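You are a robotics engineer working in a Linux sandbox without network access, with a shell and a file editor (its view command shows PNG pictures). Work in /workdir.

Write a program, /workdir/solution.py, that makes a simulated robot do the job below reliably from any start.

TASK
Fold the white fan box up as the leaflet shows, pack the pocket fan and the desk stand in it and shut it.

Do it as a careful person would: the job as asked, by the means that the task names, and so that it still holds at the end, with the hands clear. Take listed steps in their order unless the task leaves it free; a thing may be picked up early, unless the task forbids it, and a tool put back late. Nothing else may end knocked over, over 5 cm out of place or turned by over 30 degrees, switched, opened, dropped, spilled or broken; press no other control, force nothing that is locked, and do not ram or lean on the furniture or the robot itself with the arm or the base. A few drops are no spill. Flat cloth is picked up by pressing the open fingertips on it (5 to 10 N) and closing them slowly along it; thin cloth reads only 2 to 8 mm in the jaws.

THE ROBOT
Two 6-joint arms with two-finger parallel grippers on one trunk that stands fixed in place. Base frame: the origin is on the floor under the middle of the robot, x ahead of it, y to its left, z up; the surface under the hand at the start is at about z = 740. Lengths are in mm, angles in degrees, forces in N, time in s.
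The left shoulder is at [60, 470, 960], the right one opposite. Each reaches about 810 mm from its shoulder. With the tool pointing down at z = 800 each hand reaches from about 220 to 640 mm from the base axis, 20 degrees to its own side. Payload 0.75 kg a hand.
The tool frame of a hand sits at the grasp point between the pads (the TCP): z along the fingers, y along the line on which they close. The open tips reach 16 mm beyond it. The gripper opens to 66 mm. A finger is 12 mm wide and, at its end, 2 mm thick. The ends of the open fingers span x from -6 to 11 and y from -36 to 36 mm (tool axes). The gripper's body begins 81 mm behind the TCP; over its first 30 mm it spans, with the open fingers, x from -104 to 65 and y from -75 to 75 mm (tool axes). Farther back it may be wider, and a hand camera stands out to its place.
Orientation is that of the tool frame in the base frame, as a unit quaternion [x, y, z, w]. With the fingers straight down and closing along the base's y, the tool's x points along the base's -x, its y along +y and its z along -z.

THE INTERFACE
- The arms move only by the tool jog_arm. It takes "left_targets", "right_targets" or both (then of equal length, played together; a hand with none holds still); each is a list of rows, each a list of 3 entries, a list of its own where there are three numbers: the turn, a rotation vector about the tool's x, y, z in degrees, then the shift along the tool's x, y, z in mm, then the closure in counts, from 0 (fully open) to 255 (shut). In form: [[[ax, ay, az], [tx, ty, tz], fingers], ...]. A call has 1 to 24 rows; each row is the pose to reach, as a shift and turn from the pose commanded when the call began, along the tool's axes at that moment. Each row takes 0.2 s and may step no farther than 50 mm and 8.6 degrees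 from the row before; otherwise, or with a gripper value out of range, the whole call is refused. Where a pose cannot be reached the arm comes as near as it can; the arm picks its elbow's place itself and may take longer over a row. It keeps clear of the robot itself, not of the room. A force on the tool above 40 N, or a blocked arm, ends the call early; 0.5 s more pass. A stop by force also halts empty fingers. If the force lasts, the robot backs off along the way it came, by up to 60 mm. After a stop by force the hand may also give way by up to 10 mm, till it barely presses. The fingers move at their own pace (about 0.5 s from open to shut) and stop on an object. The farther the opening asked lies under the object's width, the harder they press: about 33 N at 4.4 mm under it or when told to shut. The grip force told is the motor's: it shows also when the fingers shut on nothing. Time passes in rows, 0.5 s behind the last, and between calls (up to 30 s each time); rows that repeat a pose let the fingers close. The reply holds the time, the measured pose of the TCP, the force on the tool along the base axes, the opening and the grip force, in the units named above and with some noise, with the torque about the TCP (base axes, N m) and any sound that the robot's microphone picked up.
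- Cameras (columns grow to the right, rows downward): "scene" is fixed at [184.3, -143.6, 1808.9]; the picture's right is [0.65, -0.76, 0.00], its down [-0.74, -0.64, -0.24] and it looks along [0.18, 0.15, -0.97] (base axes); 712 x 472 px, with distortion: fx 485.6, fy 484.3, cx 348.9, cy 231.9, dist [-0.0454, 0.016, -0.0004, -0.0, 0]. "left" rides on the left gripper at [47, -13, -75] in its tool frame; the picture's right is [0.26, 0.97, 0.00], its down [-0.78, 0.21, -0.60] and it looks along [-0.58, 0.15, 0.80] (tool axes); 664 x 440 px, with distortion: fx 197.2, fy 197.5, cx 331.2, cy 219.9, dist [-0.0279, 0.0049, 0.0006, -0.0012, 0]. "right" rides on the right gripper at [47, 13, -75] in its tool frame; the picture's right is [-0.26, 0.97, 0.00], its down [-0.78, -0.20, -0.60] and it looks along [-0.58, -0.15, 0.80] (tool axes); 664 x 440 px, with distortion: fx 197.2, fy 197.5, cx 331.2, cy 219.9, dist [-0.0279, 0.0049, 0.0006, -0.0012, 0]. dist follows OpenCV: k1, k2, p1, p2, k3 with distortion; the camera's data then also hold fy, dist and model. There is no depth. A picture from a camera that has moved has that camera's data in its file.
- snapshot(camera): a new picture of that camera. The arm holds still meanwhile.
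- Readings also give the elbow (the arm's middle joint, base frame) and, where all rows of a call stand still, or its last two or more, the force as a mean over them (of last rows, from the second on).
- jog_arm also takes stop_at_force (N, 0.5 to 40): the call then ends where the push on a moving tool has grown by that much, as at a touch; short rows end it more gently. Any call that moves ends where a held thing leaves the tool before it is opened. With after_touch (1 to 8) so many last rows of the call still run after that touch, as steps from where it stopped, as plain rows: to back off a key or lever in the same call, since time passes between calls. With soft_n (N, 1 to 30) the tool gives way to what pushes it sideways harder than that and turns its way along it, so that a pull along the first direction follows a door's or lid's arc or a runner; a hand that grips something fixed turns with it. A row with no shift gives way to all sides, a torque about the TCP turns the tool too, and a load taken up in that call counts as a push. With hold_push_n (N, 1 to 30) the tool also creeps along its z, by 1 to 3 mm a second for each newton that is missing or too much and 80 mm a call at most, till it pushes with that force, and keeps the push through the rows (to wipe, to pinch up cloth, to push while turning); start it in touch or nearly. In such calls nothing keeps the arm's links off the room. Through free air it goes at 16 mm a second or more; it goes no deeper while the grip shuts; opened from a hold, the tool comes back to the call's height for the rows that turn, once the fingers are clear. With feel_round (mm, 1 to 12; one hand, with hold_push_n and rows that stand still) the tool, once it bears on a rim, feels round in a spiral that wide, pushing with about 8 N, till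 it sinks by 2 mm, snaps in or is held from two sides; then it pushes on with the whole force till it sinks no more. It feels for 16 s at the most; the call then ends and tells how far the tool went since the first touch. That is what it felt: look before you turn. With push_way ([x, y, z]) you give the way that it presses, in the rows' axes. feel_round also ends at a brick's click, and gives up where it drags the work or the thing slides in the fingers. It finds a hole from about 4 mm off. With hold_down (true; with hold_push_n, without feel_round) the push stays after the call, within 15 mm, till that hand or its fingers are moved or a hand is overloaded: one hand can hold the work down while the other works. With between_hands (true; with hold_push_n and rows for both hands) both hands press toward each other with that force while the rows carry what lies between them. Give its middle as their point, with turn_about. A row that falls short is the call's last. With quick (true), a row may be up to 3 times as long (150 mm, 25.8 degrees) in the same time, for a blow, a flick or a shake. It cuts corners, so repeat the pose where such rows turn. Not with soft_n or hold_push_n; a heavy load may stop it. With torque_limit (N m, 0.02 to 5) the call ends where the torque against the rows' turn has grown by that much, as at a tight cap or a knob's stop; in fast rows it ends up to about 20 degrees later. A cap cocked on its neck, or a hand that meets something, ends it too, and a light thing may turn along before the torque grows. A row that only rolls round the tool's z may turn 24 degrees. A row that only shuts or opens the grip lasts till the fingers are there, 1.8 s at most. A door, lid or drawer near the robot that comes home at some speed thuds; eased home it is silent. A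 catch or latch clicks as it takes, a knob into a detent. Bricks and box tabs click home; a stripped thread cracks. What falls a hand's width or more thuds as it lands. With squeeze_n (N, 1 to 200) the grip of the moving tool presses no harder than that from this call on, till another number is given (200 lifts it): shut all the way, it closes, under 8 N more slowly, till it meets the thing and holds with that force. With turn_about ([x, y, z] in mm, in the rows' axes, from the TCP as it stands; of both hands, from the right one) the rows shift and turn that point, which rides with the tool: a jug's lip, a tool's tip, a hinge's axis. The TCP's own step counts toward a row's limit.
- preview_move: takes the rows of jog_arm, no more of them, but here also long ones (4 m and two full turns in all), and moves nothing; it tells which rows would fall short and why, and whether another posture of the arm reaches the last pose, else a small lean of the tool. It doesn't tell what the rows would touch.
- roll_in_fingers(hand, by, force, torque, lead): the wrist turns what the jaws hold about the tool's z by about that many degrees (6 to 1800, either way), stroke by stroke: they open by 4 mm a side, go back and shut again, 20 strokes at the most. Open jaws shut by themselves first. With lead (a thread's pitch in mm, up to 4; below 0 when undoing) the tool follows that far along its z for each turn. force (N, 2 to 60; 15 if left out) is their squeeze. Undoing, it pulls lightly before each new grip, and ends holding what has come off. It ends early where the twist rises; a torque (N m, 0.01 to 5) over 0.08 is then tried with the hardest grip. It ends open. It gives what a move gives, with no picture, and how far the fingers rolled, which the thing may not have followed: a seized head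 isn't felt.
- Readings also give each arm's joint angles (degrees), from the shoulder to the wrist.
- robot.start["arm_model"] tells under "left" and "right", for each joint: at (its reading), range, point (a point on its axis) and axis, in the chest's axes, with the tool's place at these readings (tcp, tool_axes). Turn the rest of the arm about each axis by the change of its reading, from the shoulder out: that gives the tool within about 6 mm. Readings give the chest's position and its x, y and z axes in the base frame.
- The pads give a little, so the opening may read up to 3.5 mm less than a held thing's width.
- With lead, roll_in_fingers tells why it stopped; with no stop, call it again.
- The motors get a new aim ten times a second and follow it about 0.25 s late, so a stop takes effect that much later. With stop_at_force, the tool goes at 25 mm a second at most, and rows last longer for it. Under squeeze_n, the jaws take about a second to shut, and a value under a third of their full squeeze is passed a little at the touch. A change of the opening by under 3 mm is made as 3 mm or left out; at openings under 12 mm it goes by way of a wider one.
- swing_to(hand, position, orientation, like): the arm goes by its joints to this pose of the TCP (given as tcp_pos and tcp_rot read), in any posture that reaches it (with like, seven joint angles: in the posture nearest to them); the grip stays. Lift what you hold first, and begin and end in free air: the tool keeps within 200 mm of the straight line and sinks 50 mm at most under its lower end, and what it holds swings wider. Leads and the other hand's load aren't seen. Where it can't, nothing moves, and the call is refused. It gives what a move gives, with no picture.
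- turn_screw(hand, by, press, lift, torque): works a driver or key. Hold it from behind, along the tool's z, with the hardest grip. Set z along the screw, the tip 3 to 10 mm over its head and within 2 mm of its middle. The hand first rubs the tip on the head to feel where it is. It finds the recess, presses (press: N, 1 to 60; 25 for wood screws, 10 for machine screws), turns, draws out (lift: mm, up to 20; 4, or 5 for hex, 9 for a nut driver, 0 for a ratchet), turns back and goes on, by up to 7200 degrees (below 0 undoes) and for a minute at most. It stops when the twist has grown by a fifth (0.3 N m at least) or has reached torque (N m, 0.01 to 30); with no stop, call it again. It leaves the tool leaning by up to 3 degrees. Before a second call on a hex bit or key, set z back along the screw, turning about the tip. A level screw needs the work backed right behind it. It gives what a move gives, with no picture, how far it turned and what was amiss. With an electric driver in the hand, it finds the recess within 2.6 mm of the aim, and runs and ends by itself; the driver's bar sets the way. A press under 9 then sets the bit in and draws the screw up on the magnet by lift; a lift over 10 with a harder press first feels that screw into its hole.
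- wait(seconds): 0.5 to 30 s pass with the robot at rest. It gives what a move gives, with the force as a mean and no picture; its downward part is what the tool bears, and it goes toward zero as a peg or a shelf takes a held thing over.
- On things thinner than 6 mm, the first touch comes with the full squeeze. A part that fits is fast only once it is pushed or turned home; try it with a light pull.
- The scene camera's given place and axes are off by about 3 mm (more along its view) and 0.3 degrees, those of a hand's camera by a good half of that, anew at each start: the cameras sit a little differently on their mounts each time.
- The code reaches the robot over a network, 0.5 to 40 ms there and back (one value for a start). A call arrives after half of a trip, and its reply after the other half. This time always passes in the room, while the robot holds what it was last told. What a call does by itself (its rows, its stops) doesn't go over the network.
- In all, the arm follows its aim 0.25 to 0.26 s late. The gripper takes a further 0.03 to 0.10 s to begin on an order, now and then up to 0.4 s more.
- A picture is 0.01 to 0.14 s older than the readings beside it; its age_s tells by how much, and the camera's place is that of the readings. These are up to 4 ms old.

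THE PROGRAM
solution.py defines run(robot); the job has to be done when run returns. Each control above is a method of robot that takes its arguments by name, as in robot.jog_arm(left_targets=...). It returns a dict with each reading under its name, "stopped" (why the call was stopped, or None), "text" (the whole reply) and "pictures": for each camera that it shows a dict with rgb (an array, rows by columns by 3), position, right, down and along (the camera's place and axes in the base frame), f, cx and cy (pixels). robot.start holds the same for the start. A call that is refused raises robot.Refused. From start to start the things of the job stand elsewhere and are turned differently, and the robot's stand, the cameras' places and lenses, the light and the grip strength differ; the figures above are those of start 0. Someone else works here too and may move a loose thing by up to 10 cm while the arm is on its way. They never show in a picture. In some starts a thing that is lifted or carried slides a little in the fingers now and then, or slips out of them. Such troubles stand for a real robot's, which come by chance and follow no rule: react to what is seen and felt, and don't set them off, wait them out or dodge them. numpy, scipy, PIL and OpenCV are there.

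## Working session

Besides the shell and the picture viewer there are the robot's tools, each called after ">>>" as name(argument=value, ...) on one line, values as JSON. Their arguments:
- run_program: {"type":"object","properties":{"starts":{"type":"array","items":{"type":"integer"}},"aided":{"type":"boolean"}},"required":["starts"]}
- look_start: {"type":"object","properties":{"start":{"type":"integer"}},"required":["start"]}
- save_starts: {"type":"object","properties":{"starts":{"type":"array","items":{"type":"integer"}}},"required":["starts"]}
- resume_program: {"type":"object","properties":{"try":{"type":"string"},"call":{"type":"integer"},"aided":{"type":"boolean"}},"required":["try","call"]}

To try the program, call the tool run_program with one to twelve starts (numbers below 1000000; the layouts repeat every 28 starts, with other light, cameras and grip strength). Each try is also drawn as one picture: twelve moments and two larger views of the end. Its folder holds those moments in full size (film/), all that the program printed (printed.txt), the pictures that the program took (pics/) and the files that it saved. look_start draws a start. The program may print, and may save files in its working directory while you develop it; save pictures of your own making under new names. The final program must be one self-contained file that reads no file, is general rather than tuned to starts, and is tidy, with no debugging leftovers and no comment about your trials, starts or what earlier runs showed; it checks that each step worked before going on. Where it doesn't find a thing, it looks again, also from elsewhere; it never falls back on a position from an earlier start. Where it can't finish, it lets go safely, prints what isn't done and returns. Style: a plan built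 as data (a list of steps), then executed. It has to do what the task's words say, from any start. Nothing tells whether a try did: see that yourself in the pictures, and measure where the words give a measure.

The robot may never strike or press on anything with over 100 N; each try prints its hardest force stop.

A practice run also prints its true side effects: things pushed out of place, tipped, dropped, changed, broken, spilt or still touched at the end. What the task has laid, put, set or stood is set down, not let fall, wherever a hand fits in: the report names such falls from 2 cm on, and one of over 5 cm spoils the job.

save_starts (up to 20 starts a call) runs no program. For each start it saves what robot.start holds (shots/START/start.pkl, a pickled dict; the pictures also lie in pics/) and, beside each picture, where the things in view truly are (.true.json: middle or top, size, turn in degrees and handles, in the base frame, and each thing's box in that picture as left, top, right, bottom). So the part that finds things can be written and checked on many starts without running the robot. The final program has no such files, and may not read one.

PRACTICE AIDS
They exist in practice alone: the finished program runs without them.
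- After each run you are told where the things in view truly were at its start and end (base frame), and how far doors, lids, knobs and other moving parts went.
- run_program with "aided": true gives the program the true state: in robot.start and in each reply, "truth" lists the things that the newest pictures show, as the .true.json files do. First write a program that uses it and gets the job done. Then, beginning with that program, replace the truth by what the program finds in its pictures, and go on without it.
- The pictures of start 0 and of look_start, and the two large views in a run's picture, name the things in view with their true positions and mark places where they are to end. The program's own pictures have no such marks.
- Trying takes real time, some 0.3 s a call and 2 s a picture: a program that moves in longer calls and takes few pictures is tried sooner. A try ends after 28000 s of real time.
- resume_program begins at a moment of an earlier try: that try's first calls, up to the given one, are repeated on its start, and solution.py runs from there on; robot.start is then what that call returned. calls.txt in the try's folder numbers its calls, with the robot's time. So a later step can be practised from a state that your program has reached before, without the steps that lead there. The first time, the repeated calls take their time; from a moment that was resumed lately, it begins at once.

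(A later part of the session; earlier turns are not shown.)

```bash
cd /workdir; cat src/p1_geometry.py src/p2*.py
```

```text
"""Folds the white fan box from its flat blank, packs the fan and the stand in it and shuts it.

The card springs back to a little over half of the angle it was bent to, so each panel is bent well
past its place. The box frame has its origin under the middle of the base, u toward the far side
wall, v toward the front wall and z up. Lengths are in mm, angles in degrees, forces in N.
"""
from collections import namedtuple
from contextlib import suppress
from functools import partial

import cv2
import numpy as np
from scipy.ndimage import map_coordinates
from scipy.optimize import least_squares
from scipy.spatial import cKDTree
from scipy.spatial.transform import Rotation

TABLE = 740.
HANDS = ('left', 'right')
OTHER = {'left': 'right', 'right': 'left'}
SIDE = {'left': 1, 'right': -1}


class Trouble(Exception):
    """A step cannot go on as it was planned."""


# ---------------------------------------------------------------- geometry

def pose(position=(0, 0, 0), rotation=None):
    T = np.eye(4)
    T[:3, 3] = position
    if rotation is not None:
        T[:3, :3] = rotation
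    return T


def inv(T):
    return pose(-T[:3, :3].T @ T[:3, 3], T[:3, :3].T)


def apply(T, points):
    return np.asarray(points, float) @ T[:3, :3].T + T[:3, 3]


def turn(vector):
    return cv2.Rodrigues(np.radians(np.asarray(vector, float)))[0]


def turn_of(R):
    return np.degrees(Rotation.from_matrix(R).as_rotvec())


def twist(x):
    return pose(x[:3], turn(x[3:6]))


def gap(A, B):
    """The shift and the turn that lead from B to A."""
    return np.r_[A[:3, 3] - B[:3, 3], turn_of(A[:3, :3] @ B[:3, :3].T)]


def blend(A, B, t):
    return pose(A[:3, 3] * (1 - t) + B[:3, 3] * t, A[:3, :3] @ turn(t * turn_of(A[:3, :3].T @ B[:3, :3])))


def level(x, y, yaw, z=TABLE):
    return pose([x, y, z], turn([0, 0, yaw]))


def place_of(T):
    return np.array([T[0, 3], T[1, 3], np.degrees(np.arctan2(T[1, 0], T[0, 0]))])


def unit(angle):
    return np.array([np.cos(np.radians(angle)), np.sin(np.radians(angle))])


def wrap(angle, half=180):
    return (angle + half) % (2 * half) - half


def normed(vectors):
    return vectors / (np.linalg.norm(vectors, axis=-1, keepdims=True) + 1e-9)


def span(low, high, step):
    return np.arange(low, high + step / 2, step)


def grid(*axes):
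    return np.stack(np.meshgrid(*axes, indexing='ij'), -1).reshape(-1, len(axes))


# ---------------------------------------------------------------- the blank

CARD = 2.8
HALF = CARD / 2
Panel = namedtuple('Panel', 'parent point axis outline')


def both_halves(points):
    return points + [(-u, v) for u, v in points[::-1]]


def make_panels():
    """Each panel with the panel it hangs on, a point and the axis of its crease, and its flat outline."""
    panels = {
        'base': Panel(None, None, None, both_halves([(126.5, -64.1), (126.5, 64.1)])),
        'front': Panel('base', (0, 64.1), (1, 0), both_halves([(127.5, 64.1), (127.5, 117.2)])),
        'rim': Panel('front', (0, 117.2), (1, 0), both_halves([(123.5, 117.2), (123.5, 123.9)])),
        'inner': Panel('rim', (0, 123.9), (1, 0), both_halves(
            [(123.5, 123.9), (120.5, 175.5), (87.5, 175.5), (85.5, 178.5), (54.5, 178.5), (52.5, 175.5)])),
        'back': Panel('base', (0, -64.1), (-1, 0), both_halves([(126.5, -117), (126.5, -64.1)])),
        'lid': Panel('back', (0, -117), (-1, 0), both_halves([(122, -235.2), (122, -117)])),
        'flap': Panel('lid', (0, -235.2), (-1, 0), both_halves([(105, -279.7), (117, -235.2)]))}
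    side = np.array([(126.5, -60.7), (179.7, -60.7), (179.7, 60.7), (126.5, 60.7)])
    ear = np.array([(129.8, 60.7), (177.5, 60.7), (177.5, 101), (167.7, 120.7), (129.8, 120.7)])
    wing = np.array([(122, -123.5), (132, -126.5), (141, -133), (150, -143), (159, -157), (167, -172),
                     (167, -211), (122, -228)])
    for su, end in ((1, 'far'), (-1, 'near')):
        panels[f'{end} side'] = Panel('base', (su * 126.5, 0), (0, -su), side * (su, 1))
        panels[f'{end} front ear'] = Panel(f'{end} side', (0, 60.7), (1, 0), ear * (su, 1))
        panels[f'{end} back ear'] = Panel(f'{end} side', (0, -60.7), (-1, 0), ear * (su, -1))
        panels[f'{end} wing'] = Panel('lid', (su * 122, 0), (0, -su), wing * (su, 1))
    return panels


class Blank:
    """The shape of the card at given folds, and which of its edges a camera sees."""
    panels = make_panels()
    names = list(panels)
    hinges = names[1:]

    def __init__(self):
        self.map = np.full((1200, 1200), -1, np.int32)
        samples = []
        for k, panel in enumerate(self.panels.values()):
            outline = np.array(panel.outline, float)
            cv2.fillPoly(self.map, [np.round(outline * 2 + 600).astype(np.int32)], k)
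            outward = np.sign(cv2.contourArea(outline.astype(np.float32), True))
            for a, b in zip(outline, np.roll(outline, -1, 0)):
                count, along = max(1, int(np.linalg.norm(b - a) / 5)), normed(b - a)
                for t in (np.arange(count) + .5) / count:
                    samples.append([*(a + t * (b - a)), HALF, outward * along[1], -outward * along[0], 0, k])
        samples = np.array(samples)
        self.point, self.outward, self.panel = samples[:, :3], samples[:, 3:6], samples[:, 6].astype(int)
        self.is_cut = self.panel_at(self.point + 1.2 * self.outward) < 0
        self.carried = np.array([[self.hangs_on(name, hinge) for hinge in self.hinges] for name in self.names])

    def hangs_on(self, name, hinge):
        return name is not None and (name == hinge or self.hangs_on(self.panels[name].parent, hinge))

    def panel_at(self, flat_points):
        cell = np.clip(np.round(flat_points[:, :2] * 2 + 600), 0, 1199).astype(int)
        return self.map[cell[:, 1], cell[:, 0]]

    def frames(self, folds):
        frames = {'base': np.eye(4)}
        for name in self.hinges:
            parent, point, axis, _ = self.panels[name]
            R, point = turn(np.r_[axis, 0] * folds[name]), np.r_[point, HALF]
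            frames[name] = frames[parent] @ pose(point - R @ point, R)
        return np.array(list(frames.values()))

    def first_hits(self, frames, eye, targets, but=-1):
        """Where the rays from eye to the targets first meet a panel, as a share of their length."""
        nearest = np.full(len(targets), np.inf)
        for k, frame in enumerate(frames):
            origin, rays = apply(inv(frame), eye), (targets - eye) @ frame[:3, :3]
            share = (HALF - origin[2]) / np.where(np.abs(rays[:, 2]) < 1e-6, 1e-6, rays[:, 2])
            hit = (share > 0) & (self.panel_at(origin + share[:, None] * rays) == k) & (but != k)
            nearest = np.where(hit, np.minimum(nearest, share), nearest)
        return nearest

    def white_rims(self, frames, eye, focal, panels):
        """Points where a white face of the chosen panels ends against the table or a brown cut edge, as seen from eye.

        Returns the points, the ways out of the face across the view, their panels and whether the
        table lies behind them.
        """
        chosen = panels[self.panel]
        panel, frame = self.panel[chosen], frames[self.panel[chosen]]
        middle = np.einsum('nij,nj->ni', frame[:, :3, :3], self.point[chosen]) + frame[:, :3, 3]
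        outward = np.einsum('nij,nj->ni', frame[:, :3, :3], self.outward[chosen])
        distance, sight = np.linalg.norm(eye - middle, axis=1), normed(eye - middle)
        squareness = (frame[:, :3, 2] * sight).sum(1)
        points = middle + HALF * np.sign(squareness)[:, None] * frame[:, :3, 2]
        across = normed(np.cross(np.cross(frame[:, :3, 2], outward), sight))
        across *= np.sign((across * outward).sum(1))[:, None]
        pixel = distance / focal
        hidden = self.first_hits(frames, eye, points - 1.5 * outward, panel) < 1 - 2 / distance
        bare = np.isinf(self.first_hits(frames, eye, points + (3.5 * pixel)[:, None] * across))
        cut_shows = self.is_cut[chosen] & (CARD * (outward * sight).sum(1) > .8 * pixel)
        seen = ~hidden & (np.abs(squareness) > .12) & (bare | cut_shows)
        return points[seen], across[seen], panel[seen], bare[seen]

    def footprint(self, folds):
        """Points on the card as it shows from above, and points on the table around it."""
        u, v = span(-216, 216, 12), span(-312, 216, 12)
        points = np.c_[grid(u, v), np.zeros(len(u) * len(v))]
        share = self.first_hits(self.frames(folds), np.array([0, 0, 1e4]), points)
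        covered = np.isfinite(share)
        points[covered, 2] = 1e4 * (1 - share[covered])
        near = cv2.dilate(covered.reshape(len(u), -1).astype(np.uint8), np.ones((5, 5), np.uint8)).ravel() > 0
        return points[covered][::5], points[near & ~covered][::3]


BLANK = Blank()
EARS = [f'{end} {wall} ear' for wall in ('front', 'back') for end in ('far', 'near')]


def disc(x, radius, angles):
    return [(x + radius * unit(a)[0], radius * unit(a)[1]) for a in angles]


def fan_outline(grow):
    handle = [(x, s * (15 + grow)) for x in span(8, 72, 16) for s in (1, -1)]
    return disc(-42, 38 + grow, span(45, 315, 30)) + handle + [(80 + grow, y) for y in (-8, 0, 8)]


def stand_outline(grow):
    return disc(0, 23 + grow, span(0, 340, 20))


Thing = namedtuple('Thing', 'colours outline height turns clear_score')
THINGS = {'fan': Thing(('purple', 'not purple'), fan_outline, 22, span(0, 345, 15), .6),
          'stand': Thing(('white', 'wood'), stand_outline, 17, [0], .7)}


def outline_of(name, place):
    return apply(level(*place), [(x, y, 0) for x, y in THINGS[name].outline(0)])
```

```bash
cd /workdir; cat src/p3*.py
```

```text
# ---------------------------------------------------------------- pictures

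def camera_pose(picture):
    axes = np.array([picture['right'], picture['down'], picture['along']]).T
    return pose(picture['position'], Rotation.from_matrix(axes).as_matrix())


def sample(image, pixels, order=1):
    return map_coordinates(image, [pixels[..., 1], pixels[..., 0]], order=order, mode='nearest')


def colour_cast(picture):
    """The colour of the brightest things in a picture, which are white ones as a rule."""
    pixels = picture['rgb'][::3, ::3].reshape(-1, 3) + 8.
    low, high = np.percentile(pixels[:, 2], [93, 98])
    white = np.median(pixels[(pixels[:, 2] >= low) & (pixels[:, 2] <= high)], 0)
    return white / white[1]


class View:
    """A picture with the pose of its camera, its colours and the rims of the white faces in it."""

    def __init__(self, camera, picture, eye, cast):
        self.camera, self.picture, self.eye, self.focal = camera, picture, eye, picture['f']
        image = cv2.GaussianBlur(((picture['rgb'] + 8.) / cast).astype(np.float32), (0, 0), .8)
        red, green, blue = cv2.split(image)
        warmth = np.log(red / blue)
        wood = green[(np.abs(warmth - .42) < .1) & (green > 50)]
        light = green / (np.median(wood) if len(wood) > 1000 else 115)
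        purple = np.clip(8 * np.minimum(np.log(blue / green) - .06, np.log(red / green) + .02), 0, 1) * (light > .25)
        grille = cv2.getStructuringElement(cv2.MORPH_ELLIPSE, (5, 5) if camera == 'scene' else (13, 13))
        purple = cv2.morphologyEx(purple.astype(np.float32), cv2.MORPH_CLOSE, grille)
        self.dark = (light < .55) | ((light < .72) & (warmth < .15))
        self.colours = {'purple': purple, 'not purple': (1 - purple) * ~self.dark,
                        'white': np.clip((.3 - warmth) * 5, 0, 1) * (light > .9) * (1 - purple),
                        'wood': np.clip((warmth - .1) * 5, 0, 1) * (light > .3)}
        self.find_edges(red, blue, warmth, light)

    def find_edges(self, red, blue, warmth, light):
        slope = np.dstack([cv2.Sobel(blue, cv2.CV_32F, 1, 0), cv2.Sobel(blue, cv2.CV_32F, 0, 1)]) / 8
        steepness = np.linalg.norm(slope, axis=2)
        rows, columns = np.nonzero((steepness > 4) & (light > .45))
        pixels, normals = np.c_[columns, rows].astype(float), -normed(slope[rows, columns])
        before, here, after = (sample(steepness, pixels + d * normals) for d in (-1, 0, 1))
        crest = (here >= before) & (here > after)
        pixels += normals * (.5 * (before - after) / np.minimum(before - 2 * here + after, -1e-6))[:, None]
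        pixels, normals = pixels[crest], normals[crest]

        def beside(image, d):
            return sample(image, pixels + d * normals)

        white = (np.abs(beside(warmth, -2) - .08) < .2) & (beside(light, -2) > .7)
        brown = (beside(warmth, 1.3) > beside(warmth, -2) + .04) & (beside(red, 1.3) > .25 * beside(red, -2))
        table = (beside(warmth, 3.5) > beside(warmth, -3) + .15) & (beside(blue, -3) > 1.25 * beside(blue, 3.5))
        edges = np.c_[pixels, normals]
        self.edges, self.trees = {False: edges[white & brown], True: edges[white & brown & table]}, {}

    def project(self, points):
        """Pixels of points in the camera's frame."""
        p = self.picture
        x, y = (points[..., i] / np.maximum(points[..., 2], 1e-3) for i in (0, 1))
        k1, k2, p1, p2, k3 = p['dist']
        r = np.minimum(x * x + y * y, 6)
        s = 1 + r * (k1 + r * (k2 + r * k3))
        return np.stack([p['f'] * (x * s + 2 * p1 * x * y + p2 * (r + 2 * x * x)) + p['cx'],
                         p['fy'] * (y * s + p1 * (r + 2 * y * y) + 2 * p2 * x * y) + p['cy']], -1)

    def cells(self, points):
        """Rows and columns of points in the camera's frame, and whether the picture holds them."""
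        pixels = np.round(np.clip(self.project(points), -1, 9999)).astype(int)
        height, width = self.dark.shape
        shown = (points[..., 2] > 10) & (pixels >= 4).all(-1) & (pixels < (width - 4, height - 4)).all(-1)
        return pixels[..., 1] * shown, pixels[..., 0] * shown, shown

    def match(self, eye, frames, reach, panels=np.full(len(BLANK.names), True)):
        """Pairs the card's rims with the nearest like edges; eye is the camera's pose in the box frame."""
        points, across, panel, bare = BLANK.white_rims(frames, eye[:3, 3], self.focal, panels)
        local = apply(inv(eye), points)
        rows, columns, shown = self.cells(local)
        coarse = reach > 6
        keep = shown & ~self.dark[rows, columns] & (bare | (not coarse))
        points, across, panel, local = points[keep], across[keep] @ eye[:3, :3], panel[keep], local[keep]
        pixels = self.project(local)
        along = normed(self.project(local + np.cross(across, normed(local))) - pixels)
        normals = np.c_[along[:, 1], -along[:, 0]]
        normals *= np.sign((normals * (self.project(local + across) - pixels)).sum(1))[:, None]
        edges = np.r_[self.edges[coarse], [[-1e4, 0, 0, 0]]]
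        if reach not in self.trees:
            self.trees[reach] = cKDTree(edges * (1, 1, 1.5 * reach, 1.5 * reach))
        distance, nearest = self.trees[reach].query(np.c_[pixels, 1.5 * reach * normals])
        miss = ((pixels - edges[nearest, :2]) * normals).sum(1)
        found = distance < 1.3 * reach
        return points, local, panel, normals, np.where(found, miss, 0), found


Fit = namedtuple('Fit', 'box folds eyes knowledge found share')


def fit_card(views, box, folds, box_doubt, fold_doubt, eye_doubt, reaches=(12, 7, 4, 4, 2.5, 2.5)):
    """Fits the box's place, its folds and a small error of each camera to the edges in the views.

    The doubts are standard deviations about the values given.
    """
    hinges = BLANK.hinges
    doubt = np.r_[box_doubt, [fold_doubt.get(name, 1e-3) for name in hinges], np.concatenate(eye_doubt)]
    x, shared = np.zeros(len(doubt)), 3 + len(hinges)

    def state():
        return (box @ level(*x[:3], z=0), {name: folds[name] + d for name, d in zip(hinges, x[3:])},
                [view.eye @ twist(d) for view, d in zip(views, x[shared:].reshape(-1, 6))])

    for reach in np.repeat(reaches, 2):
        now, angles, eyes = state()
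        frames = BLANK.frames(angles)
        axes = np.array([F[:3, :3] @ np.r_[BLANK.panels[name].axis, 0] for name, F in zip(hinges, frames[1:])])
        pivots = np.array([apply(F, np.r_[BLANK.panels[name].point, HALF]) for name, F in zip(hinges, frames[1:])])
        knowledge, pull, found_all = np.zeros((len(x), len(x))), x / doubt ** 2, []
        for i, (view, eye) in enumerate(zip(views, eyes)):
            eye = inv(now) @ eye
            points, local, panel, normals, miss, found = view.match(eye, frames, reach)
            sideways = np.c_[normals, -(normals * local[:, :2]).sum(1) / local[:, 2]] * view.focal / local[:, 2:]
            slope = sideways @ eye[:3, :3].T
            J = np.zeros((len(points), len(x)))
            J[:, :3] = np.c_[slope[:, :2], np.radians(np.cross(points, slope)[:, 2])]
            swings = np.cross(axes, points[:, None] - pivots)
            J[:, 3:shared] = np.radians((swings * slope[:, None]).sum(2)) * BLANK.carried[panel]
            J[:, shared + 6 * i:shared + 6 * i + 6] = -np.c_[sideways, np.radians(np.cross(local, sideways))]
            weight = found / (1 + (4 * miss / reach) ** 2) * min(1, (4 / reach) ** 2)
            knowledge += J.T @ (J * weight[:, None])
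            pull += J.T @ (weight * miss)
            found_all.append(found)
        x -= np.linalg.solve(knowledge + np.diag(doubt ** -2), pull)
    found = np.concatenate(found_all)
    return Fit(*state(), knowledge, found.sum(), found.sum() / max(len(found), 1))


def read_card(views, box, folds, bounds, fixed=()):
    """The box's place and folds; the hinges in bounds are tried at all angles up to their bound."""
    changed = list(bounds)
    eye_doubt = [(1.5, 1.5, 2, .15, .15, .15) if view.camera == 'scene' else (.7, .7, .7, .15, .15, .15) for view in views]
    fold_doubt = {name: 3 for name in BLANK.hinges if (folds[name] or name in changed) and name not in fixed}
    fit = fit_card(views, box, folds, (10, 10, 4), fold_doubt, eye_doubt)
    if not changed:
        return fit

    def agreement(angles, hinge, others):
        """How well the panels on a hinge show, less those on the other hinges."""
        own = np.array([BLANK.hangs_on(name, hinge) and not any(BLANK.hangs_on(name, other) for other in others)
                        for name in BLANK.names])
        frames, total = BLANK.frames(angles), -sum(abs(angles[name] - folds[name]) for name in changed) / 12
        for view, eye in zip(views, fit.eyes):
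            miss, found = view.match(inv(fit.box) @ eye, frames, 2.5, own)[4:]
            total += (found * np.exp(-(miss / 1.6) ** 2 / 2) - .3).sum()
        return total

    def likely(angles, hinge):
        trials = [{**angles, hinge: angle} for angle in span(-40 if hinge in EARS else 0, bounds[hinge], 2)]
        scores = np.array([agreement(trial, hinge, changed[changed.index(hinge) + 1:]) for trial in trials])
        return [trials[k] for k in np.argsort(-scores) if scores[k] == scores[max(k - 3, 0):k + 4].max()]

    readings = likely(fit.folds, changed[0])[:3]
    for hinge in changed[1:]:
        readings = [likely(angles, hinge)[0] for angles in readings]
    best = max(readings, key=lambda angles: agreement(angles, changed[0], []))
    return fit_card(views, fit.box, best, (5, 5, 2), fold_doubt, eye_doubt, (4, 4, 2.5, 2.5))


def search(views, colours, inside, around, places):
    """The place (x, y, yaw) where the inside points show the first colour and those around the second."""
    points, best = np.r_[inside, around], (-np.inf, None)
    for yaw in np.unique(places[:, 2]):
        here = places[places[:, 2] == yaw]
        turned = apply(level(0, 0, yaw), points)
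        for chunk in np.array_split(here, 1 + len(here) * len(points) // 100000):
            has, lacks = np.zeros((2, len(chunk), len(points)))
            for view in views:
                rows, columns, shown = view.cells(apply(inv(view.eye), turned + chunk[:, None] * (1, 1, 0)))
                has += view.colours[colours[0]][rows, columns] * shown
                lacks += view.colours[colours[1]][rows, columns] * shown
            evidence = (has - lacks) / np.maximum(has + lacks, 1)
            parts = np.array([evidence[:, :len(inside)].mean(1), -evidence[:, len(inside):].mean(1)])
            score = .5 * (parts.min(0) + parts.mean(0))
            if score.max() > best[0]:
                best = score.max(), chunk[score.argmax()]
    return best


def search_box(views, folds):
    places = grid(span(220, 580, 14), span(-260, 260, 14), span(-60, 60, 6))
    return level(*search(views, ('white', 'wood'), *BLANK.footprint(folds), places)[1])


def find_thing(views, name, places):
    """The place of the fan or the stand, and how well it shows (1 at best)."""
    thing = THINGS[name]

    def ring(grow, heights):
        return np.array([(x, y, z) for x, y in thing.outline(grow) for z in heights])

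    score, place = search(views, thing.colours, ring(-6, [thing.height]), ring(14, [thing.height / 2]), places)
    heights = (2, thing.height - 2)
    for step in (3, 1):
        shifts = span(-3, 3, 1) * step
        near = place + grid(shifts, shifts, shifts if len(thing.turns) > 1 else [0])
        place = search(views, thing.colours, ring(-1 - step, heights), ring(1 + step, heights), near)[1]
    return score, place


FINGER_OUTLINE = np.array([[13.3, 13.8, -10], [8.35, .55, 16.95], [-1.5, .1, 15.75], [-10.85, 2.65, -10]])


def fit_mount(views, mount):
    """Corrects a hand camera's place on its gripper by the outline of the open fingers in its pictures."""
    grey = cv2.GaussianBlur(np.mean([view.picture['rgb'].mean(2) for view in views], 0), (0, 0), .7)
    points, ways = [], []
    for sign in (1, -1):
        corners = (FINGER_OUTLINE + (0, 33, 0)) * (1, sign, 1)
        for a, b, margin, count in zip(corners, corners[1:], (.06, .22, .06), (12, 5, 12)):
            points += [a + t * (b - a) for t in np.linspace(margin, 1 - margin, count)]
            ways += [sign * (b - a)] * count

    def pixels_at(shift, ahead=0):
        return views[0].project(apply(inv(pose(shift) @ mount), np.array(points) + ahead * np.array(ways)))

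    shift = np.zeros(3)
    for reach in (9, 4, 2.5):
        pixels, steps = pixels_at(shift), span(-reach, reach, .25)
        along = normed(pixels_at(shift, .01) - pixels)
        normals = np.c_[-along[:, 1], along[:, 0]]
        rise = np.gradient(sample(grey, pixels[:, None] + steps[:, None] * normals[:, None], 3), axis=1)
        edges, clear = pixels + steps[rise.argmax(1), None] * normals, rise.max(1) > 1.2
        shift = least_squares(lambda s: np.r_[((pixels_at(s) - edges) * normals).sum(1)[clear] / .3, s / 2],
                              shift, loss='cauchy').x
    return pose(shift) @ mount
```

```bash
cd /workdir; cat src/p4*.py
```

```text
# ---------------------------------------------------------------- arms

JOINTS = [0, 1, 3, 4, 5, 6]
TIP, TIP_HALF, OPEN = pose([3.4, 0, 16.35]), 5, 66
DOWN = np.diag([-1., 1, -1])
# Per joint: degrees of sag and of unread flex per N m of weight, degrees of friction, N m per degree.
SAG, FLEX = np.array([0, .114, .125, .6, .2, .8]), np.array([0, 0, 0, 0, .45, 0])
FRICTION, STIFFNESS = np.array([.03, .88, .5, .17, .26, .15]), np.array([3, 4.4, 4, .85, 2.5, .6])

Aim = namedtuple('Aim', 'pose width push', defaults=(None, None, None))


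class Slipped(Trouble):
    """What the jaws held has left them."""


def attitude(facing, lean=0, tilt=0):
    """A hand whose fingers point down and, by lean, toward facing; its jaws close across that way."""
    return turn([0, 0, facing]) @ turn([tilt, 0, 0]) @ turn([0, -lean, 0]) @ DOWN


def finger_at(point, R, finger=0, width=OPEN):
    """The pose that puts the lowest corner of one fingertip (+1 or -1 along the tool's y) at point."""
    return pose(point - R[:, 1] * finger * width / 2 + R[:, 0] * TIP_HALF * np.clip(8 * R[2, 0], -1, 1), R)


def pushing(x, y, z):
    return Aim(push=(x, y, z))


class Arm:
    """One arm: where its fingertips truly are, and which orders take them to a pose with a push."""

    def __init__(self, name, start):
        model, chest = start['arm_model'][name], np.array(start['chest position'])
        self.name, self.zero, self.limits = name, np.array(model['at'])[JOINTS], np.array(model['range'])[JOINTS]
        self.points, self.axes = np.array(model['point'])[JOINTS] + chest, normed(np.array(model['axis'])[JOINTS])
        self.home = pose(model['tcp'] + chest, Rotation.from_matrix(np.array(model['tool_axes']).T).as_matrix())
        tool = pose(start[name + '_tcp_pos'], Rotation.from_quat(start[name + '_tcp_rot']).as_matrix())
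        self.mount, self.mount_error = inv(tool) @ camera_pose(start['pictures'][name]), np.eye(4)
        self.offsets, self.bias, self.closure = np.zeros(6), np.zeros((2, 6)), 0
        self.read(start)
        self.let_be()

    def read(self, reply):
        angles = np.array(reply[self.name + '_joint angles'])[JOINTS]
        T, J = self.jacobian(angles)
        miss = reply[self.name + '_tcp_pos'] - T[:3, 3]
        self.angles = angles + J[:3].T @ np.linalg.solve(J[:3] @ J[:3].T + 2.7 * np.eye(3), miss)
        self.width, self.grip_force = reply[self.name + '_grip_width'], reply[self.name + '_gripper_force']

    def let_be(self):
        """Takes the place where the arm stands as its aim."""
        self.aim, self.way, self.push = self.angles, np.zeros(6), np.zeros(3)
        self.ordered = self.order()

    def chain(self, angles):
        M, points, axes = np.eye(4), [], []
        for point, axis, angle in zip(self.points, self.axes, angles - self.zero):
            points.append(apply(M, point))
            axes.append(M[:3, :3] @ axis)
            R = turn(axis * angle)
            M = M @ pose(point - R @ point, R)
        return M @ self.home, np.array(points), np.array(axes)

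    def jacobian(self, angles):
        T, points, axes = self.chain(angles)
        return T, np.r_[np.radians(np.cross(axes, T[:3, 3] - points)).T, axes.T]

    def torques(self, angles, push=(0, 0, 0)):
        """The torques on the joints from the arm's weight and for a push of the fingertips."""
        T, p, axes = self.chain(angles)
        centres = np.array([(p[1] + p[2]) / 2, .4 * p[2] + .6 * p[3], (p[3] + p[4]) / 2, (p[4] + p[5]) / 2,
                            apply(T, [-15, 0, -95])])
        borne = np.triu(np.ones((6, 6)))[:, 1:] * [.8, .75, .4, .1, .8]
        levers = borne @ centres - borne.sum(1)[:, None] * p
        return ((axes * np.cross(levers, [0, 0, -9.81])).sum(1) / 1000,
                (axes * np.cross((T @ TIP)[:3, 3] - p, push)).sum(1) / 1000)

    def errors(self, angles):
        return self.offsets + FLEX * self.torques(angles)[0]

    def tip(self, angles=None):
        angles = self.angles if angles is None else angles
        return self.chain(angles + self.errors(angles))[0] @ TIP

    def eye(self, angles=None):
        return self.tip(angles) @ inv(TIP) @ self.mount @ self.mount_error

    def lag(self):
        return (self.tip(self.aim) - self.tip())[:3, 3]

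    def solve(self, tip, angles):
        """The joint readings that put the fingertips at a pose, in the posture of the readings given."""
        goal, scale = tip @ inv(TIP), np.array([1, 1, 1, 3.5, 3.5, 3.5])
        for _ in range(40):
            T, J = self.jacobian(angles + self.errors(angles))
            miss, J = gap(goal, T) * scale, J * scale[:, None]
            if np.abs(miss).max() < .05:
                break
            step = np.linalg.solve(J.T @ J + .008 * np.eye(6), J.T @ miss)
            angles = np.clip(angles + step * min(1, 23 / np.abs(step).max()), *(self.limits + (2.5, -2.5)).T)
        if np.linalg.norm(miss) > 1 or angles[2] < 14:
            raise Trouble(f'the {self.name} arm cannot reach {tip[:3, 3].round()}')
        return angles

    def reaches(self, tip):
        try:
            shoulder, elbow = self.solve(tip, self.aim)[1:3]
        except Trouble:
            return False
        return shoulder < 64.5 and elbow > 21

    def order(self):
        """The tool pose to order so that the soft joints come to rest at their aim."""
        weight, push = self.torques(self.aim, self.push)
        bias = np.where(self.way > 0, *self.bias) * np.abs(self.way)
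        return self.chain(self.aim + FRICTION * self.way - SAG * weight + bias + push / STIFFNESS)[0]

    def plan(self, aims, frame, step, swing):
        """Rows (order, closure) that lead through aims given in frame; the last becomes the arm's aim."""
        rows, here, closure = [], self.tip(self.aim), self.closure
        for aim in aims:
            aim = aim if isinstance(aim, Aim) else Aim(aim)
            there = here if aim.pose is None else frame @ aim.pose
            closures = closure, closure if aim.width is None else 255 * (1 - aim.width / OPEN)
            pushes = self.push, self.push if aim.push is None else frame[:3, :3] @ aim.push
            count = parts_for(here, there, step, swing)
            for t in np.arange(1, count + 1) / count:
                angles = self.solve(blend(here, there, t), self.aim)
                self.way = np.clip(self.way + (angles - self.aim) / .06, -1, 1)
                self.aim, self.push = angles, (1 - t) * pushes[0] + t * pushes[1]
                rows.append((self.order(), (1 - t) * closures[0] + t * closures[1]))
            here, closure = there, closures[1]
        return rows


def parts_for(A, B, step, swing):
    d = gap(B, A)
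    return max(1, int(np.ceil(max(np.linalg.norm(d[:3]) / step, np.linalg.norm(d[3:]) / swing))))


class Hands:
    """Moves both arms. Poses and pushes are given in the box frame unless another is named."""

    def __init__(self, robot):
        self.robot, self.box, self.clicks = robot, level(0, 0, 0), 0
        self.arms = {hand: Arm(hand, robot.start) for hand in HANDS}

    def call(self, control, **arguments):
        try:
            reply = getattr(self.robot, control)(**arguments)
        except self.robot.Refused as refusal:
            raise Trouble(f'{control} was refused: {refusal}') from refusal
        if 'left_tcp_pos' in reply:
            for arm in self.arms.values():
                arm.read(reply)
        self.clicks += sum(line.count('click') for line in reply['text'].split('\n') if 'heard' in line)
        return reply

    def wait(self, seconds):
        self.call('wait', seconds=seconds)

    def swing(self, hand, tip):
        """Goes by the joints to a pose in the base frame; from then on the arm's order is known exactly."""
        arm = self.arms[hand]
        angles = arm.solve(tip, arm.angles)
        tool = arm.chain(angles)[0]
        self.call('swing_to', hand=hand, position=tool[:3, 3].tolist(), like=np.insert(angles, 2, 0).tolist(),
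                  orientation=Rotation.from_matrix(tool[:3, :3]).as_quat().tolist())
        arm.let_be()
        arm.ordered = tool

    def play(self, rows, **options):
        """Sends each hand's rows, split into steps and calls of the size that the robot takes."""
        rows = {hand: [(self.arms[hand].ordered, self.arms[hand].closure)] + own for hand, own in rows.items()}
        fine = []
        for before, after in zip(zip(*rows.values()), list(zip(*rows.values()))[1:]):
            count = max(parts_for(a[0], b[0], 48, 8.4) for a, b in zip(before, after))
            fine += [[(blend(a[0], b[0], (k + 1) / count), b[1]) for a, b in zip(before, after)] for k in range(count)]
        for part in np.array_split(np.arange(len(fine)), int(np.ceil(len(fine) / 24))):
            for i, hand in enumerate(rows):
                arm = self.arms[hand]
                moves = [(inv(arm.ordered) @ fine[k][i][0], fine[k][i][1]) for k in part]
                options[hand + '_targets'] = [[turn_of(T[:3, :3]).tolist(), T[:3, 3].tolist(), int(round(closure))]
                                              for T, closure in moves]
                arm.ordered, arm.closure = fine[part[-1]][i]
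            reply = self.call('jog_arm', **options)
            if reply['stopped'] or 'out of reach' in reply['text']:
                for arm in self.arms.values():
                    arm.let_be()
                reason = str(reply['stopped'] or 'a pose was out of reach')
                raise (Slipped if 'left the tool' in reason else Trouble)(reason)

    def go(self, frame=None, step=30, swing=7, rest=0, squeeze=None, **paths):
        frame = self.box if frame is None else frame
        rows = {hand: self.arms[hand].plan(aims, frame, step, swing) for hand, aims in paths.items()}
        count = max(map(len, rows.values())) + rest
        self.play({hand: own + own[-1:] * (count - len(own)) for hand, own in rows.items()},
                  **({'squeeze_n': squeeze} if squeeze else {}))

    def grip(self, hand, width, squeeze=200, rest=3):
        self.go(rest=rest, squeeze=squeeze, **{hand: [Aim(width=width)]})

    def follow(self, most, step=5, **paths):
        """Goes through aims one at a time and adds up to most N (or so many per hand and axis) against the lag."""
        trims = {hand: np.zeros(3) for hand in paths}
        for aims in zip(*paths.values()):
            self.go(step=step, **{hand: [aim._replace(push=aim.push + trims[hand])] for hand, aim in zip(paths, aims)})
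            for hand in paths:
                limit = np.array(most[hand] if isinstance(most, dict) else most)
                trims[hand] = np.clip(trims[hand] + .3 * self.arms[hand].lag() @ self.box[:3, :3], -limit, limit)

    def press_on(self, hand, most, tries=4):
        """Pushes harder the way the hand is pushing, with most N at most, till it has got to its aim."""
        arm = self.arms[hand]
        way = normed(arm.push)
        for _ in range(tries):
            lag, force = way @ arm.lag(), way @ arm.push
            more = np.clip(.5 * lag, .3 - force, most - force)
            if abs(lag) < 1 or abs(more) < .2:
                return
            arm.push = arm.push + more * way
            if lag > 0:
                arm.way = np.sign(np.round(arm.solve(pose(3 * way) @ arm.tip(arm.aim), arm.aim) - arm.aim, 1))
            self.play({hand: [(arm.order(), arm.closure)]})

    def settle(self, hand):
        """Takes a hand in free air to within a millimetre of its aim and learns its joints' friction."""
        arm = self.arms[hand]
        for _ in range(3):
            if np.linalg.norm(arm.lag()) < 1:
                return
            miss = arm.aim - arm.angles
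            arm.bias = np.clip(arm.bias + .6 * miss * [arm.way > .9, arm.way < -.9], -.5, .5)
            arm.way = np.sign(miss) * (np.abs(miss) > .07)
            self.play({hand: [(arm.order(), arm.closure)]})

    def aimed(self, hand):
        arm = self.arms[hand]
        return inv(self.box) @ arm.tip(arm.aim)

    def risen(self, hand, height):
        T = self.aimed(hand)
        T[2, 3] = max(T[2, 3], height)
        return T

    def lift_off(self, *hands, height=110):
        self.go(step=12, **{hand: [pushing(0, 0, 0), self.risen(hand, 25), self.risen(hand, height)] for hand in hands})

    def lean_for(self, hand, least, poses_at, frame=None):
        """The smallest lean, from least on, with which the arm reaches all poses_at(lean) without stretching."""
        frame, arm, leans = self.box if frame is None else frame, self.arms[hand], span(least, least + 35, 5)
        return next((lean for lean in leans if all(arm.reaches(frame @ T) for T in poses_at(lean))), leans[-1])
```

```bash
cd /workdir; cat src/p5*.py; cat src/p7*.py
```

```text
# ---------------------------------------------------------------- what is known of the work

PARKED = {hand: pose([310, SIDE[hand] * 400, TABLE + 230], attitude(-15 * SIDE[hand], 12)) for hand in HANDS}
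# Poses of the left hand (x, y, height, facing, lean, roll) from which its camera sees the flat blank.
CALIBRATION_POSES = [(330, 200, 130, -90, 0, 0), (400, 160, 90, -50, 20, 30), (330, 60, 130, -90, 20, -50),
                     (440, 40, 110, -45, 35, -30), (320, -30, 110, -80, 30, 40), (300, 120, 90, -120, 10, 0)]
# Poses of the left hand (x, y, facing) from which its camera sees its half of the table.
LOOKOUTS = [(310, 400, -15), (450, 380, 0), (400, 300, -80), (400, 480, -90)]


class Job(Hands):
    """The hands with what the cameras have shown: the box's place and folds, the fan and the stand."""

    def __init__(self, robot):
        super().__init__(robot)
        self.folds, self.fixed, self.peaks = dict.fromkeys(BLANK.hinges, 0.), {'rim'}, {}
        self.seen, self.places, self.packed_fan, self.first_x, self.attempt = dict(self.folds), {}, None, None, 0
        self.scene_error, self.calibrated = np.eye(4), False
        self.casts = {camera: [] for camera in ('scene',) + HANDS}

    def eye_of(self, camera, picture, angles=None):
        return camera_pose(picture) @ self.scene_error if camera == 'scene' else self.arms[camera].eye(angles)

    def snap(self, camera):
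        picture = self.call('snapshot', camera=camera)['pictures'][camera]
        self.casts[camera].append(colour_cast(picture))
        return View(camera, picture, self.eye_of(camera, picture), np.median(self.casts[camera], 0))

    def fix(self, **folds):
        """Notes folds that a catch holds; they are not looked for again."""
        self.folds.update(folds)
        self.fixed.update(folds)

    def park(self):
        for hand in HANDS:
            self.swing(hand, PARKED[hand])

    def look_out(self, hand, k):
        x, y, facing = LOOKOUTS[k]
        self.go(np.eye(4), step=45, **{hand: [pose([x, SIDE[hand] * y, TABLE + 230], attitude(SIDE[hand] * facing, 12))]})
        return self.snap(hand)

    def calibrate(self, sightings):
        """Fits the joints' offsets and the cameras' errors to (view, joint readings) of the flat blank."""
        box, seen = self.box, []
        for view, angles in sightings:
            view.eye = self.eye_of(view.camera, view.picture, angles)
            fit = fit_card([view], box, self.folds, [1e-3] * 3, {}, [(30, 30, 30, 10, 10, 10)], (40, 25, 15, 8, 4, 2.5, 2.5))
            if fit.found > 60 and fit.share > .55:
                spread = np.linalg.inv(fit.knowledge[-6:, -6:]) + np.diag([.4] * 3 + [.08] * 3) ** 2
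                seen.append((view, angles, inv(box) @ fit.eyes[0], np.linalg.cholesky(np.linalg.inv(spread)).T))
        doubt = np.r_[50, 50, 20, 3, 3, 5, .3, .3, .3, [1, 1, 1, 2, 2, 2.5, .3, .3, .3, .2, .2, .2] * 2]

        def misfit(x):
            self.box, self.scene_error = box @ level(*x[:3], z=0), twist(x[3:9])
            for arm, own in zip(self.arms.values(), x[9:].reshape(2, 12)):
                arm.offsets, arm.mount_error = own[:6], twist(own[6:])
            return np.concatenate([x / doubt] + [
                weight @ gap(inv(self.box @ eye) @ self.eye_of(view.camera, view.picture, angles), np.eye(4))
                for view, angles, eye, weight in seen])

        solution = least_squares(misfit, np.zeros(len(doubt)), x_scale=doubt, loss='soft_l1', f_scale=3, max_nfev=12)
        good = np.linalg.norm(misfit(solution.x)[len(doubt):].reshape(-1, 6), axis=1) < 10
        return all(sum(ok for ok, (view, *_) in zip(good, seen) if view.camera == hand) >= 5 for hand in HANDS)

    def best_reading(self, views, wanted):
        """Reads the views as expected; if that fits badly, also with less of the last change and the box elsewhere."""
        ears = {name: self.folds[name] for name in EARS if BLANK.panels[name].parent in wanted}
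        bounds = {name: angle + 30 for name, angle in {**wanted, **ears}.items() if name not in self.fixed}
        fits = []
        for moved in (False, True):
            for part in (1, .5, 0) if bounds else (1,):
                folds = {**self.folds, **{name: part * self.folds[name] + (1 - part) * self.seen[name] for name in bounds}}
                fits.append(read_card(views, search_box(views, folds) if moved else self.box, folds, bounds, self.fixed))
                if fits[-1].share > .75:
                    return fits[-1]
        return max(fits, key=lambda fit: fit.found * fit.share)

    def survey(self, wanted=None, hands=HANDS, behind=110):
        """Looks at the box from the front and from behind, and finds it anew if it is not where it was."""
        for last in (False, True):
            stand = level(*np.clip(place_of(self.box), (300, -120, -20), (440, 150, 20)))
            self.go(step=40, **{hand: [self.risen(hand, 150), Aim(inv(self.box) @ stand @ pose(
                [0, 110 if hand == 'left' else -behind, 170], attitude(-90 * SIDE[hand], 27)), OPEN)] for hand in hands})
            views = [self.snap(camera) for camera in ('scene', *hands)]
            fit = self.best_reading(views, wanted or {})
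            shift = np.linalg.norm(gap(fit.box, self.box)[:2])
            if fit.share > .45 and fit.found > 100:
                self.box, self.folds, self.seen = fit.box, fit.folds, dict(fit.folds)
                if shift < 30 or last:
                    return views
        raise Trouble('the box does not look as it should')

    def glance(self, hand):
        """Corrects the box's place by the camera of a hand that is about to touch it."""
        fit = fit_card([self.snap(hand)], self.box, self.folds, (6, 6, 2), {}, [(.5, .5, .5, .1, .1, .1)])
        if fit.share < .45 and fit.found > 10:
            raise Trouble('the box is no longer where it was')
        if fit.found > 50:
            self.box = fit.box

    def watch(self, hand, *guesses):
        """Reads the box's place, the lid and the flap while the hands stay at work, from the likeliest guess at them."""
        views, eye_doubt = [self.snap('scene'), self.snap(hand)], [(1.5, 1.5, 2, .15, .15, .15), (.5, .5, .5, .1, .1, .1)]
        fits = [fit_card(views, self.box, {**self.folds, **guess}, (3, 3, 1), {'back': 1.5, 'lid': 8, 'flap': 8}, eye_doubt,
                         (25, 15, 8, 4, 2.5, 2.5)) for guess in guesses]
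        fit = max(fits, key=lambda fit: fit.found * fit.share)
        if fit.share < .45:
            raise Trouble('the box does not look as it should')
        self.box, self.folds = fit.box, fit.folds

    def seek(self, name, views, places):
        """The best of the places for a thing; the white stand is not looked for on the white card."""
        if name == 'stand':
            card = apply(self.box, BLANK.footprint(self.folds)[0])
            places = places[cKDTree(card[:, :2]).query(places[:, :2])[0] > 25]
        return find_thing(views, name, places) if len(places) else (0, None)

    def locate(self, name, hand):
        """Finds the fan or the stand on the table, from more and more places till it shows well."""
        places, views = grid(span(170, 730, 10), span(-650, 650, 10), THINGS[name].turns), []
        for looker, k in [(looker, k) for looker in (hand, OTHER[hand]) for k in range(len(LOOKOUTS))]:
            views.append(self.look_out(looker, k))
            score, place = self.seek(name, views + [self.snap('scene')] * (k == 0), places)
            if score > THINGS[name].clear_score:
                self.places[name] = place
                return
        raise Trouble(f'the {name} was not found')

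    def look_again(self, name, hand):
        """Finds a thing anew from a hand above it, or else from afar; returns how far it lies from where it did."""
        before = self.places[name]
        near = before + grid(span(-130, 130, 10), span(-130, 130, 10), THINGS[name].turns)
        score, place = self.seek(name, [self.snap(hand)], near)
        if score < THINGS[name].clear_score - .1:
            self.go(**{hand: [self.risen(hand, 150)]})
            self.locate(name, hand)
            return np.inf
        self.places[name] = place
        return np.abs(outline_of(name, place) - outline_of(name, before)).max()


def get_bearings(job):
    """Finds the blank, calibrates both arms on it, and finds the fan and the stand."""
    job.park()
    scene = job.snap('scene')
    rough = search_box([scene] + [job.look_out(hand, 2) for hand in HANDS if job.attempt], job.folds)
    fit = read_card([scene], rough, job.folds, {})
    if fit.found < 50:
        raise Trouble('the blank was not found')
    job.box = fit.box
    job.first_x = job.first_x or job.box[0, 3]
    sightings = [(scene, None)]
    for hand in HANDS:
        arm, s, own = job.arms[hand], SIDE[hand], []
        for x, y, z, facing, lean, roll in CALIBRATION_POSES:
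            position = [x, s * y + np.clip(job.box[1, 3] - 30, -150, 120) / 2, TABLE + z]
            job.go(np.eye(4), step=45, **{hand: [pose(position, attitude(s * facing, lean) @ turn([0, 0, s * roll]))]})
            own.append((job.snap(hand), arm.angles))
        job.go(np.eye(4), step=45, **{hand: [PARKED[hand]]})
        arm.mount = fit_mount([view for view, _ in own], arm.mount)
        sightings += own
    if not (job.calibrate(sightings) or job.calibrate(sightings)):
        raise Trouble('the pictures of the blank do not agree')
    job.locate('fan', 'left')
    job.locate('stand', 'right')
    job.calibrated = True


# ---------------------------------------------------------------- the plan

# wanted: the least angle that each hinge is to keep; a step is tried again till they do, and may at last miss by slack.
Step = namedtuple('Step', 'what action station wanted slack', defaults=(None, {}, 0))


def hinge_step(what, action, station, name, least, slack, **options):
    return Step(what.format(name), partial(action, name=name, **options), station, {name: least}, slack)


PLAN = [
    Step('find the blank, the fan and the stand', get_bearings),
    Step('make room for the blank', make_room),
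    hinge_step('fold the {} up', fold_panel, FAR, 'far side', 85, 4),
    hinge_step('fold the {} up', fold_panel, NEAR, 'near side', 85, 4),
    *[hinge_step('fold the {} in', fold_ear, MIDDLE, name, 78, 6, peak=150) for name in EARS[:2]],
    *[hinge_step('fold the {} in', fold_ear, MIDDLE, name, 85, 5, peak=159) for name in EARS[2:]],
    *[hinge_step('square the {}', square_side, FRONT, name, 84, 3) for name in ('far side', 'near side')],
    hinge_step('lift the {} wall', fold_panel, FRONT, 'inner', 22, 4),
    Step('fold the front wall up', raise_front, FRONT, {'front': 35}, 5),
    Step('crease the inner wall', crease_inner, FRONT, {'front': 35, 'inner': 46}, 6),
    Step('roll the inner wall over till its tabs click', roll_front, FRONT, {'front': 85, 'rim': 85, 'inner': 85}),
    hinge_step('fold the {} in', fold_panel, FRONT, 'far wing', 89, 3),
    hinge_step('fold the {} in', fold_panel, TURNED, 'near wing', 89, 3),
    hinge_step('crease the {}', fold_panel, FREE, 'flap', 46, 6),
    Step('pack the fan', pack_fan, FREE),
    Step('pack the stand', pack_stand, FREE),
    Step('lift the back wall', raise_back, FREE, {'back': 16}, 4),
    Step('shut the lid', shut_lid, FREE, {'back': 80, 'lid': 84})]
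TRIES = 4


def let_go(job):
    """Takes the load off both hands, opens them, draws them back and parks them."""
    def relax(hand):
        return [pushing(0, 0, 0)] + [Aim(width=min(job.arms[hand].width + 15, OPEN))] * 3

    def draw_back(hand):
        return [job.aimed(hand) @ pose([0, 0, -np.clip(130 - job.aimed(hand)[2, 3], 0, 80)])]

    for path in (relax, draw_back, lambda hand: [job.risen(hand, 170)]):
        for hands in (HANDS, HANDS[:1], HANDS[1:]):
            with suppress(Trouble):
                job.go(step=12, squeeze=200, **{hand: path(hand) for hand in hands})
                if hands == HANDS:
                    break
    for hand in HANDS:
        with suppress(Trouble):
            job.swing(hand, PARKED[hand])


def as_wanted(job, step, slack=0):
    return all(job.folds[name] >= least - slack for name, least in step.wanted.items())


def carry_out(job, step):
    """Does a step and looks at the outcome, again if need be; returns what is amiss in the end."""
    amiss, behind = None, 270 if any(BLANK.hangs_on(name, 'back') for name in step.wanted) else 110
    for job.attempt in range(TRIES):
        try:
            if amiss and job.calibrated:
                job.survey(step.wanted, behind=behind)
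            if step.wanted and as_wanted(job, step):
                return None
            if step.station:
                bring_to(job, step.station)
            step.action(job)
            job.survey(step.wanted, behind=behind)
            if as_wanted(job, step, step.slack * (job.attempt > 1)):
                return None
            amiss = ', '.join(f'the {name} stands at {job.folds[name]:.0f} degrees' for name in step.wanted)
        except Trouble as trouble:
            amiss = str(trouble)
            let_go(job)
    return amiss


def run(robot):
    job = Job(robot)
    for number, step in enumerate(PLAN):
        amiss = carry_out(job, step)
        if amiss:
            print(f'Could not {step.what}: {amiss}.')
            print('Not done: ' + '; '.join(later.what for later in PLAN[number:]) + '.')
            break
    else:
        print('The box is folded, packed and shut.')
    let_go(job)
```

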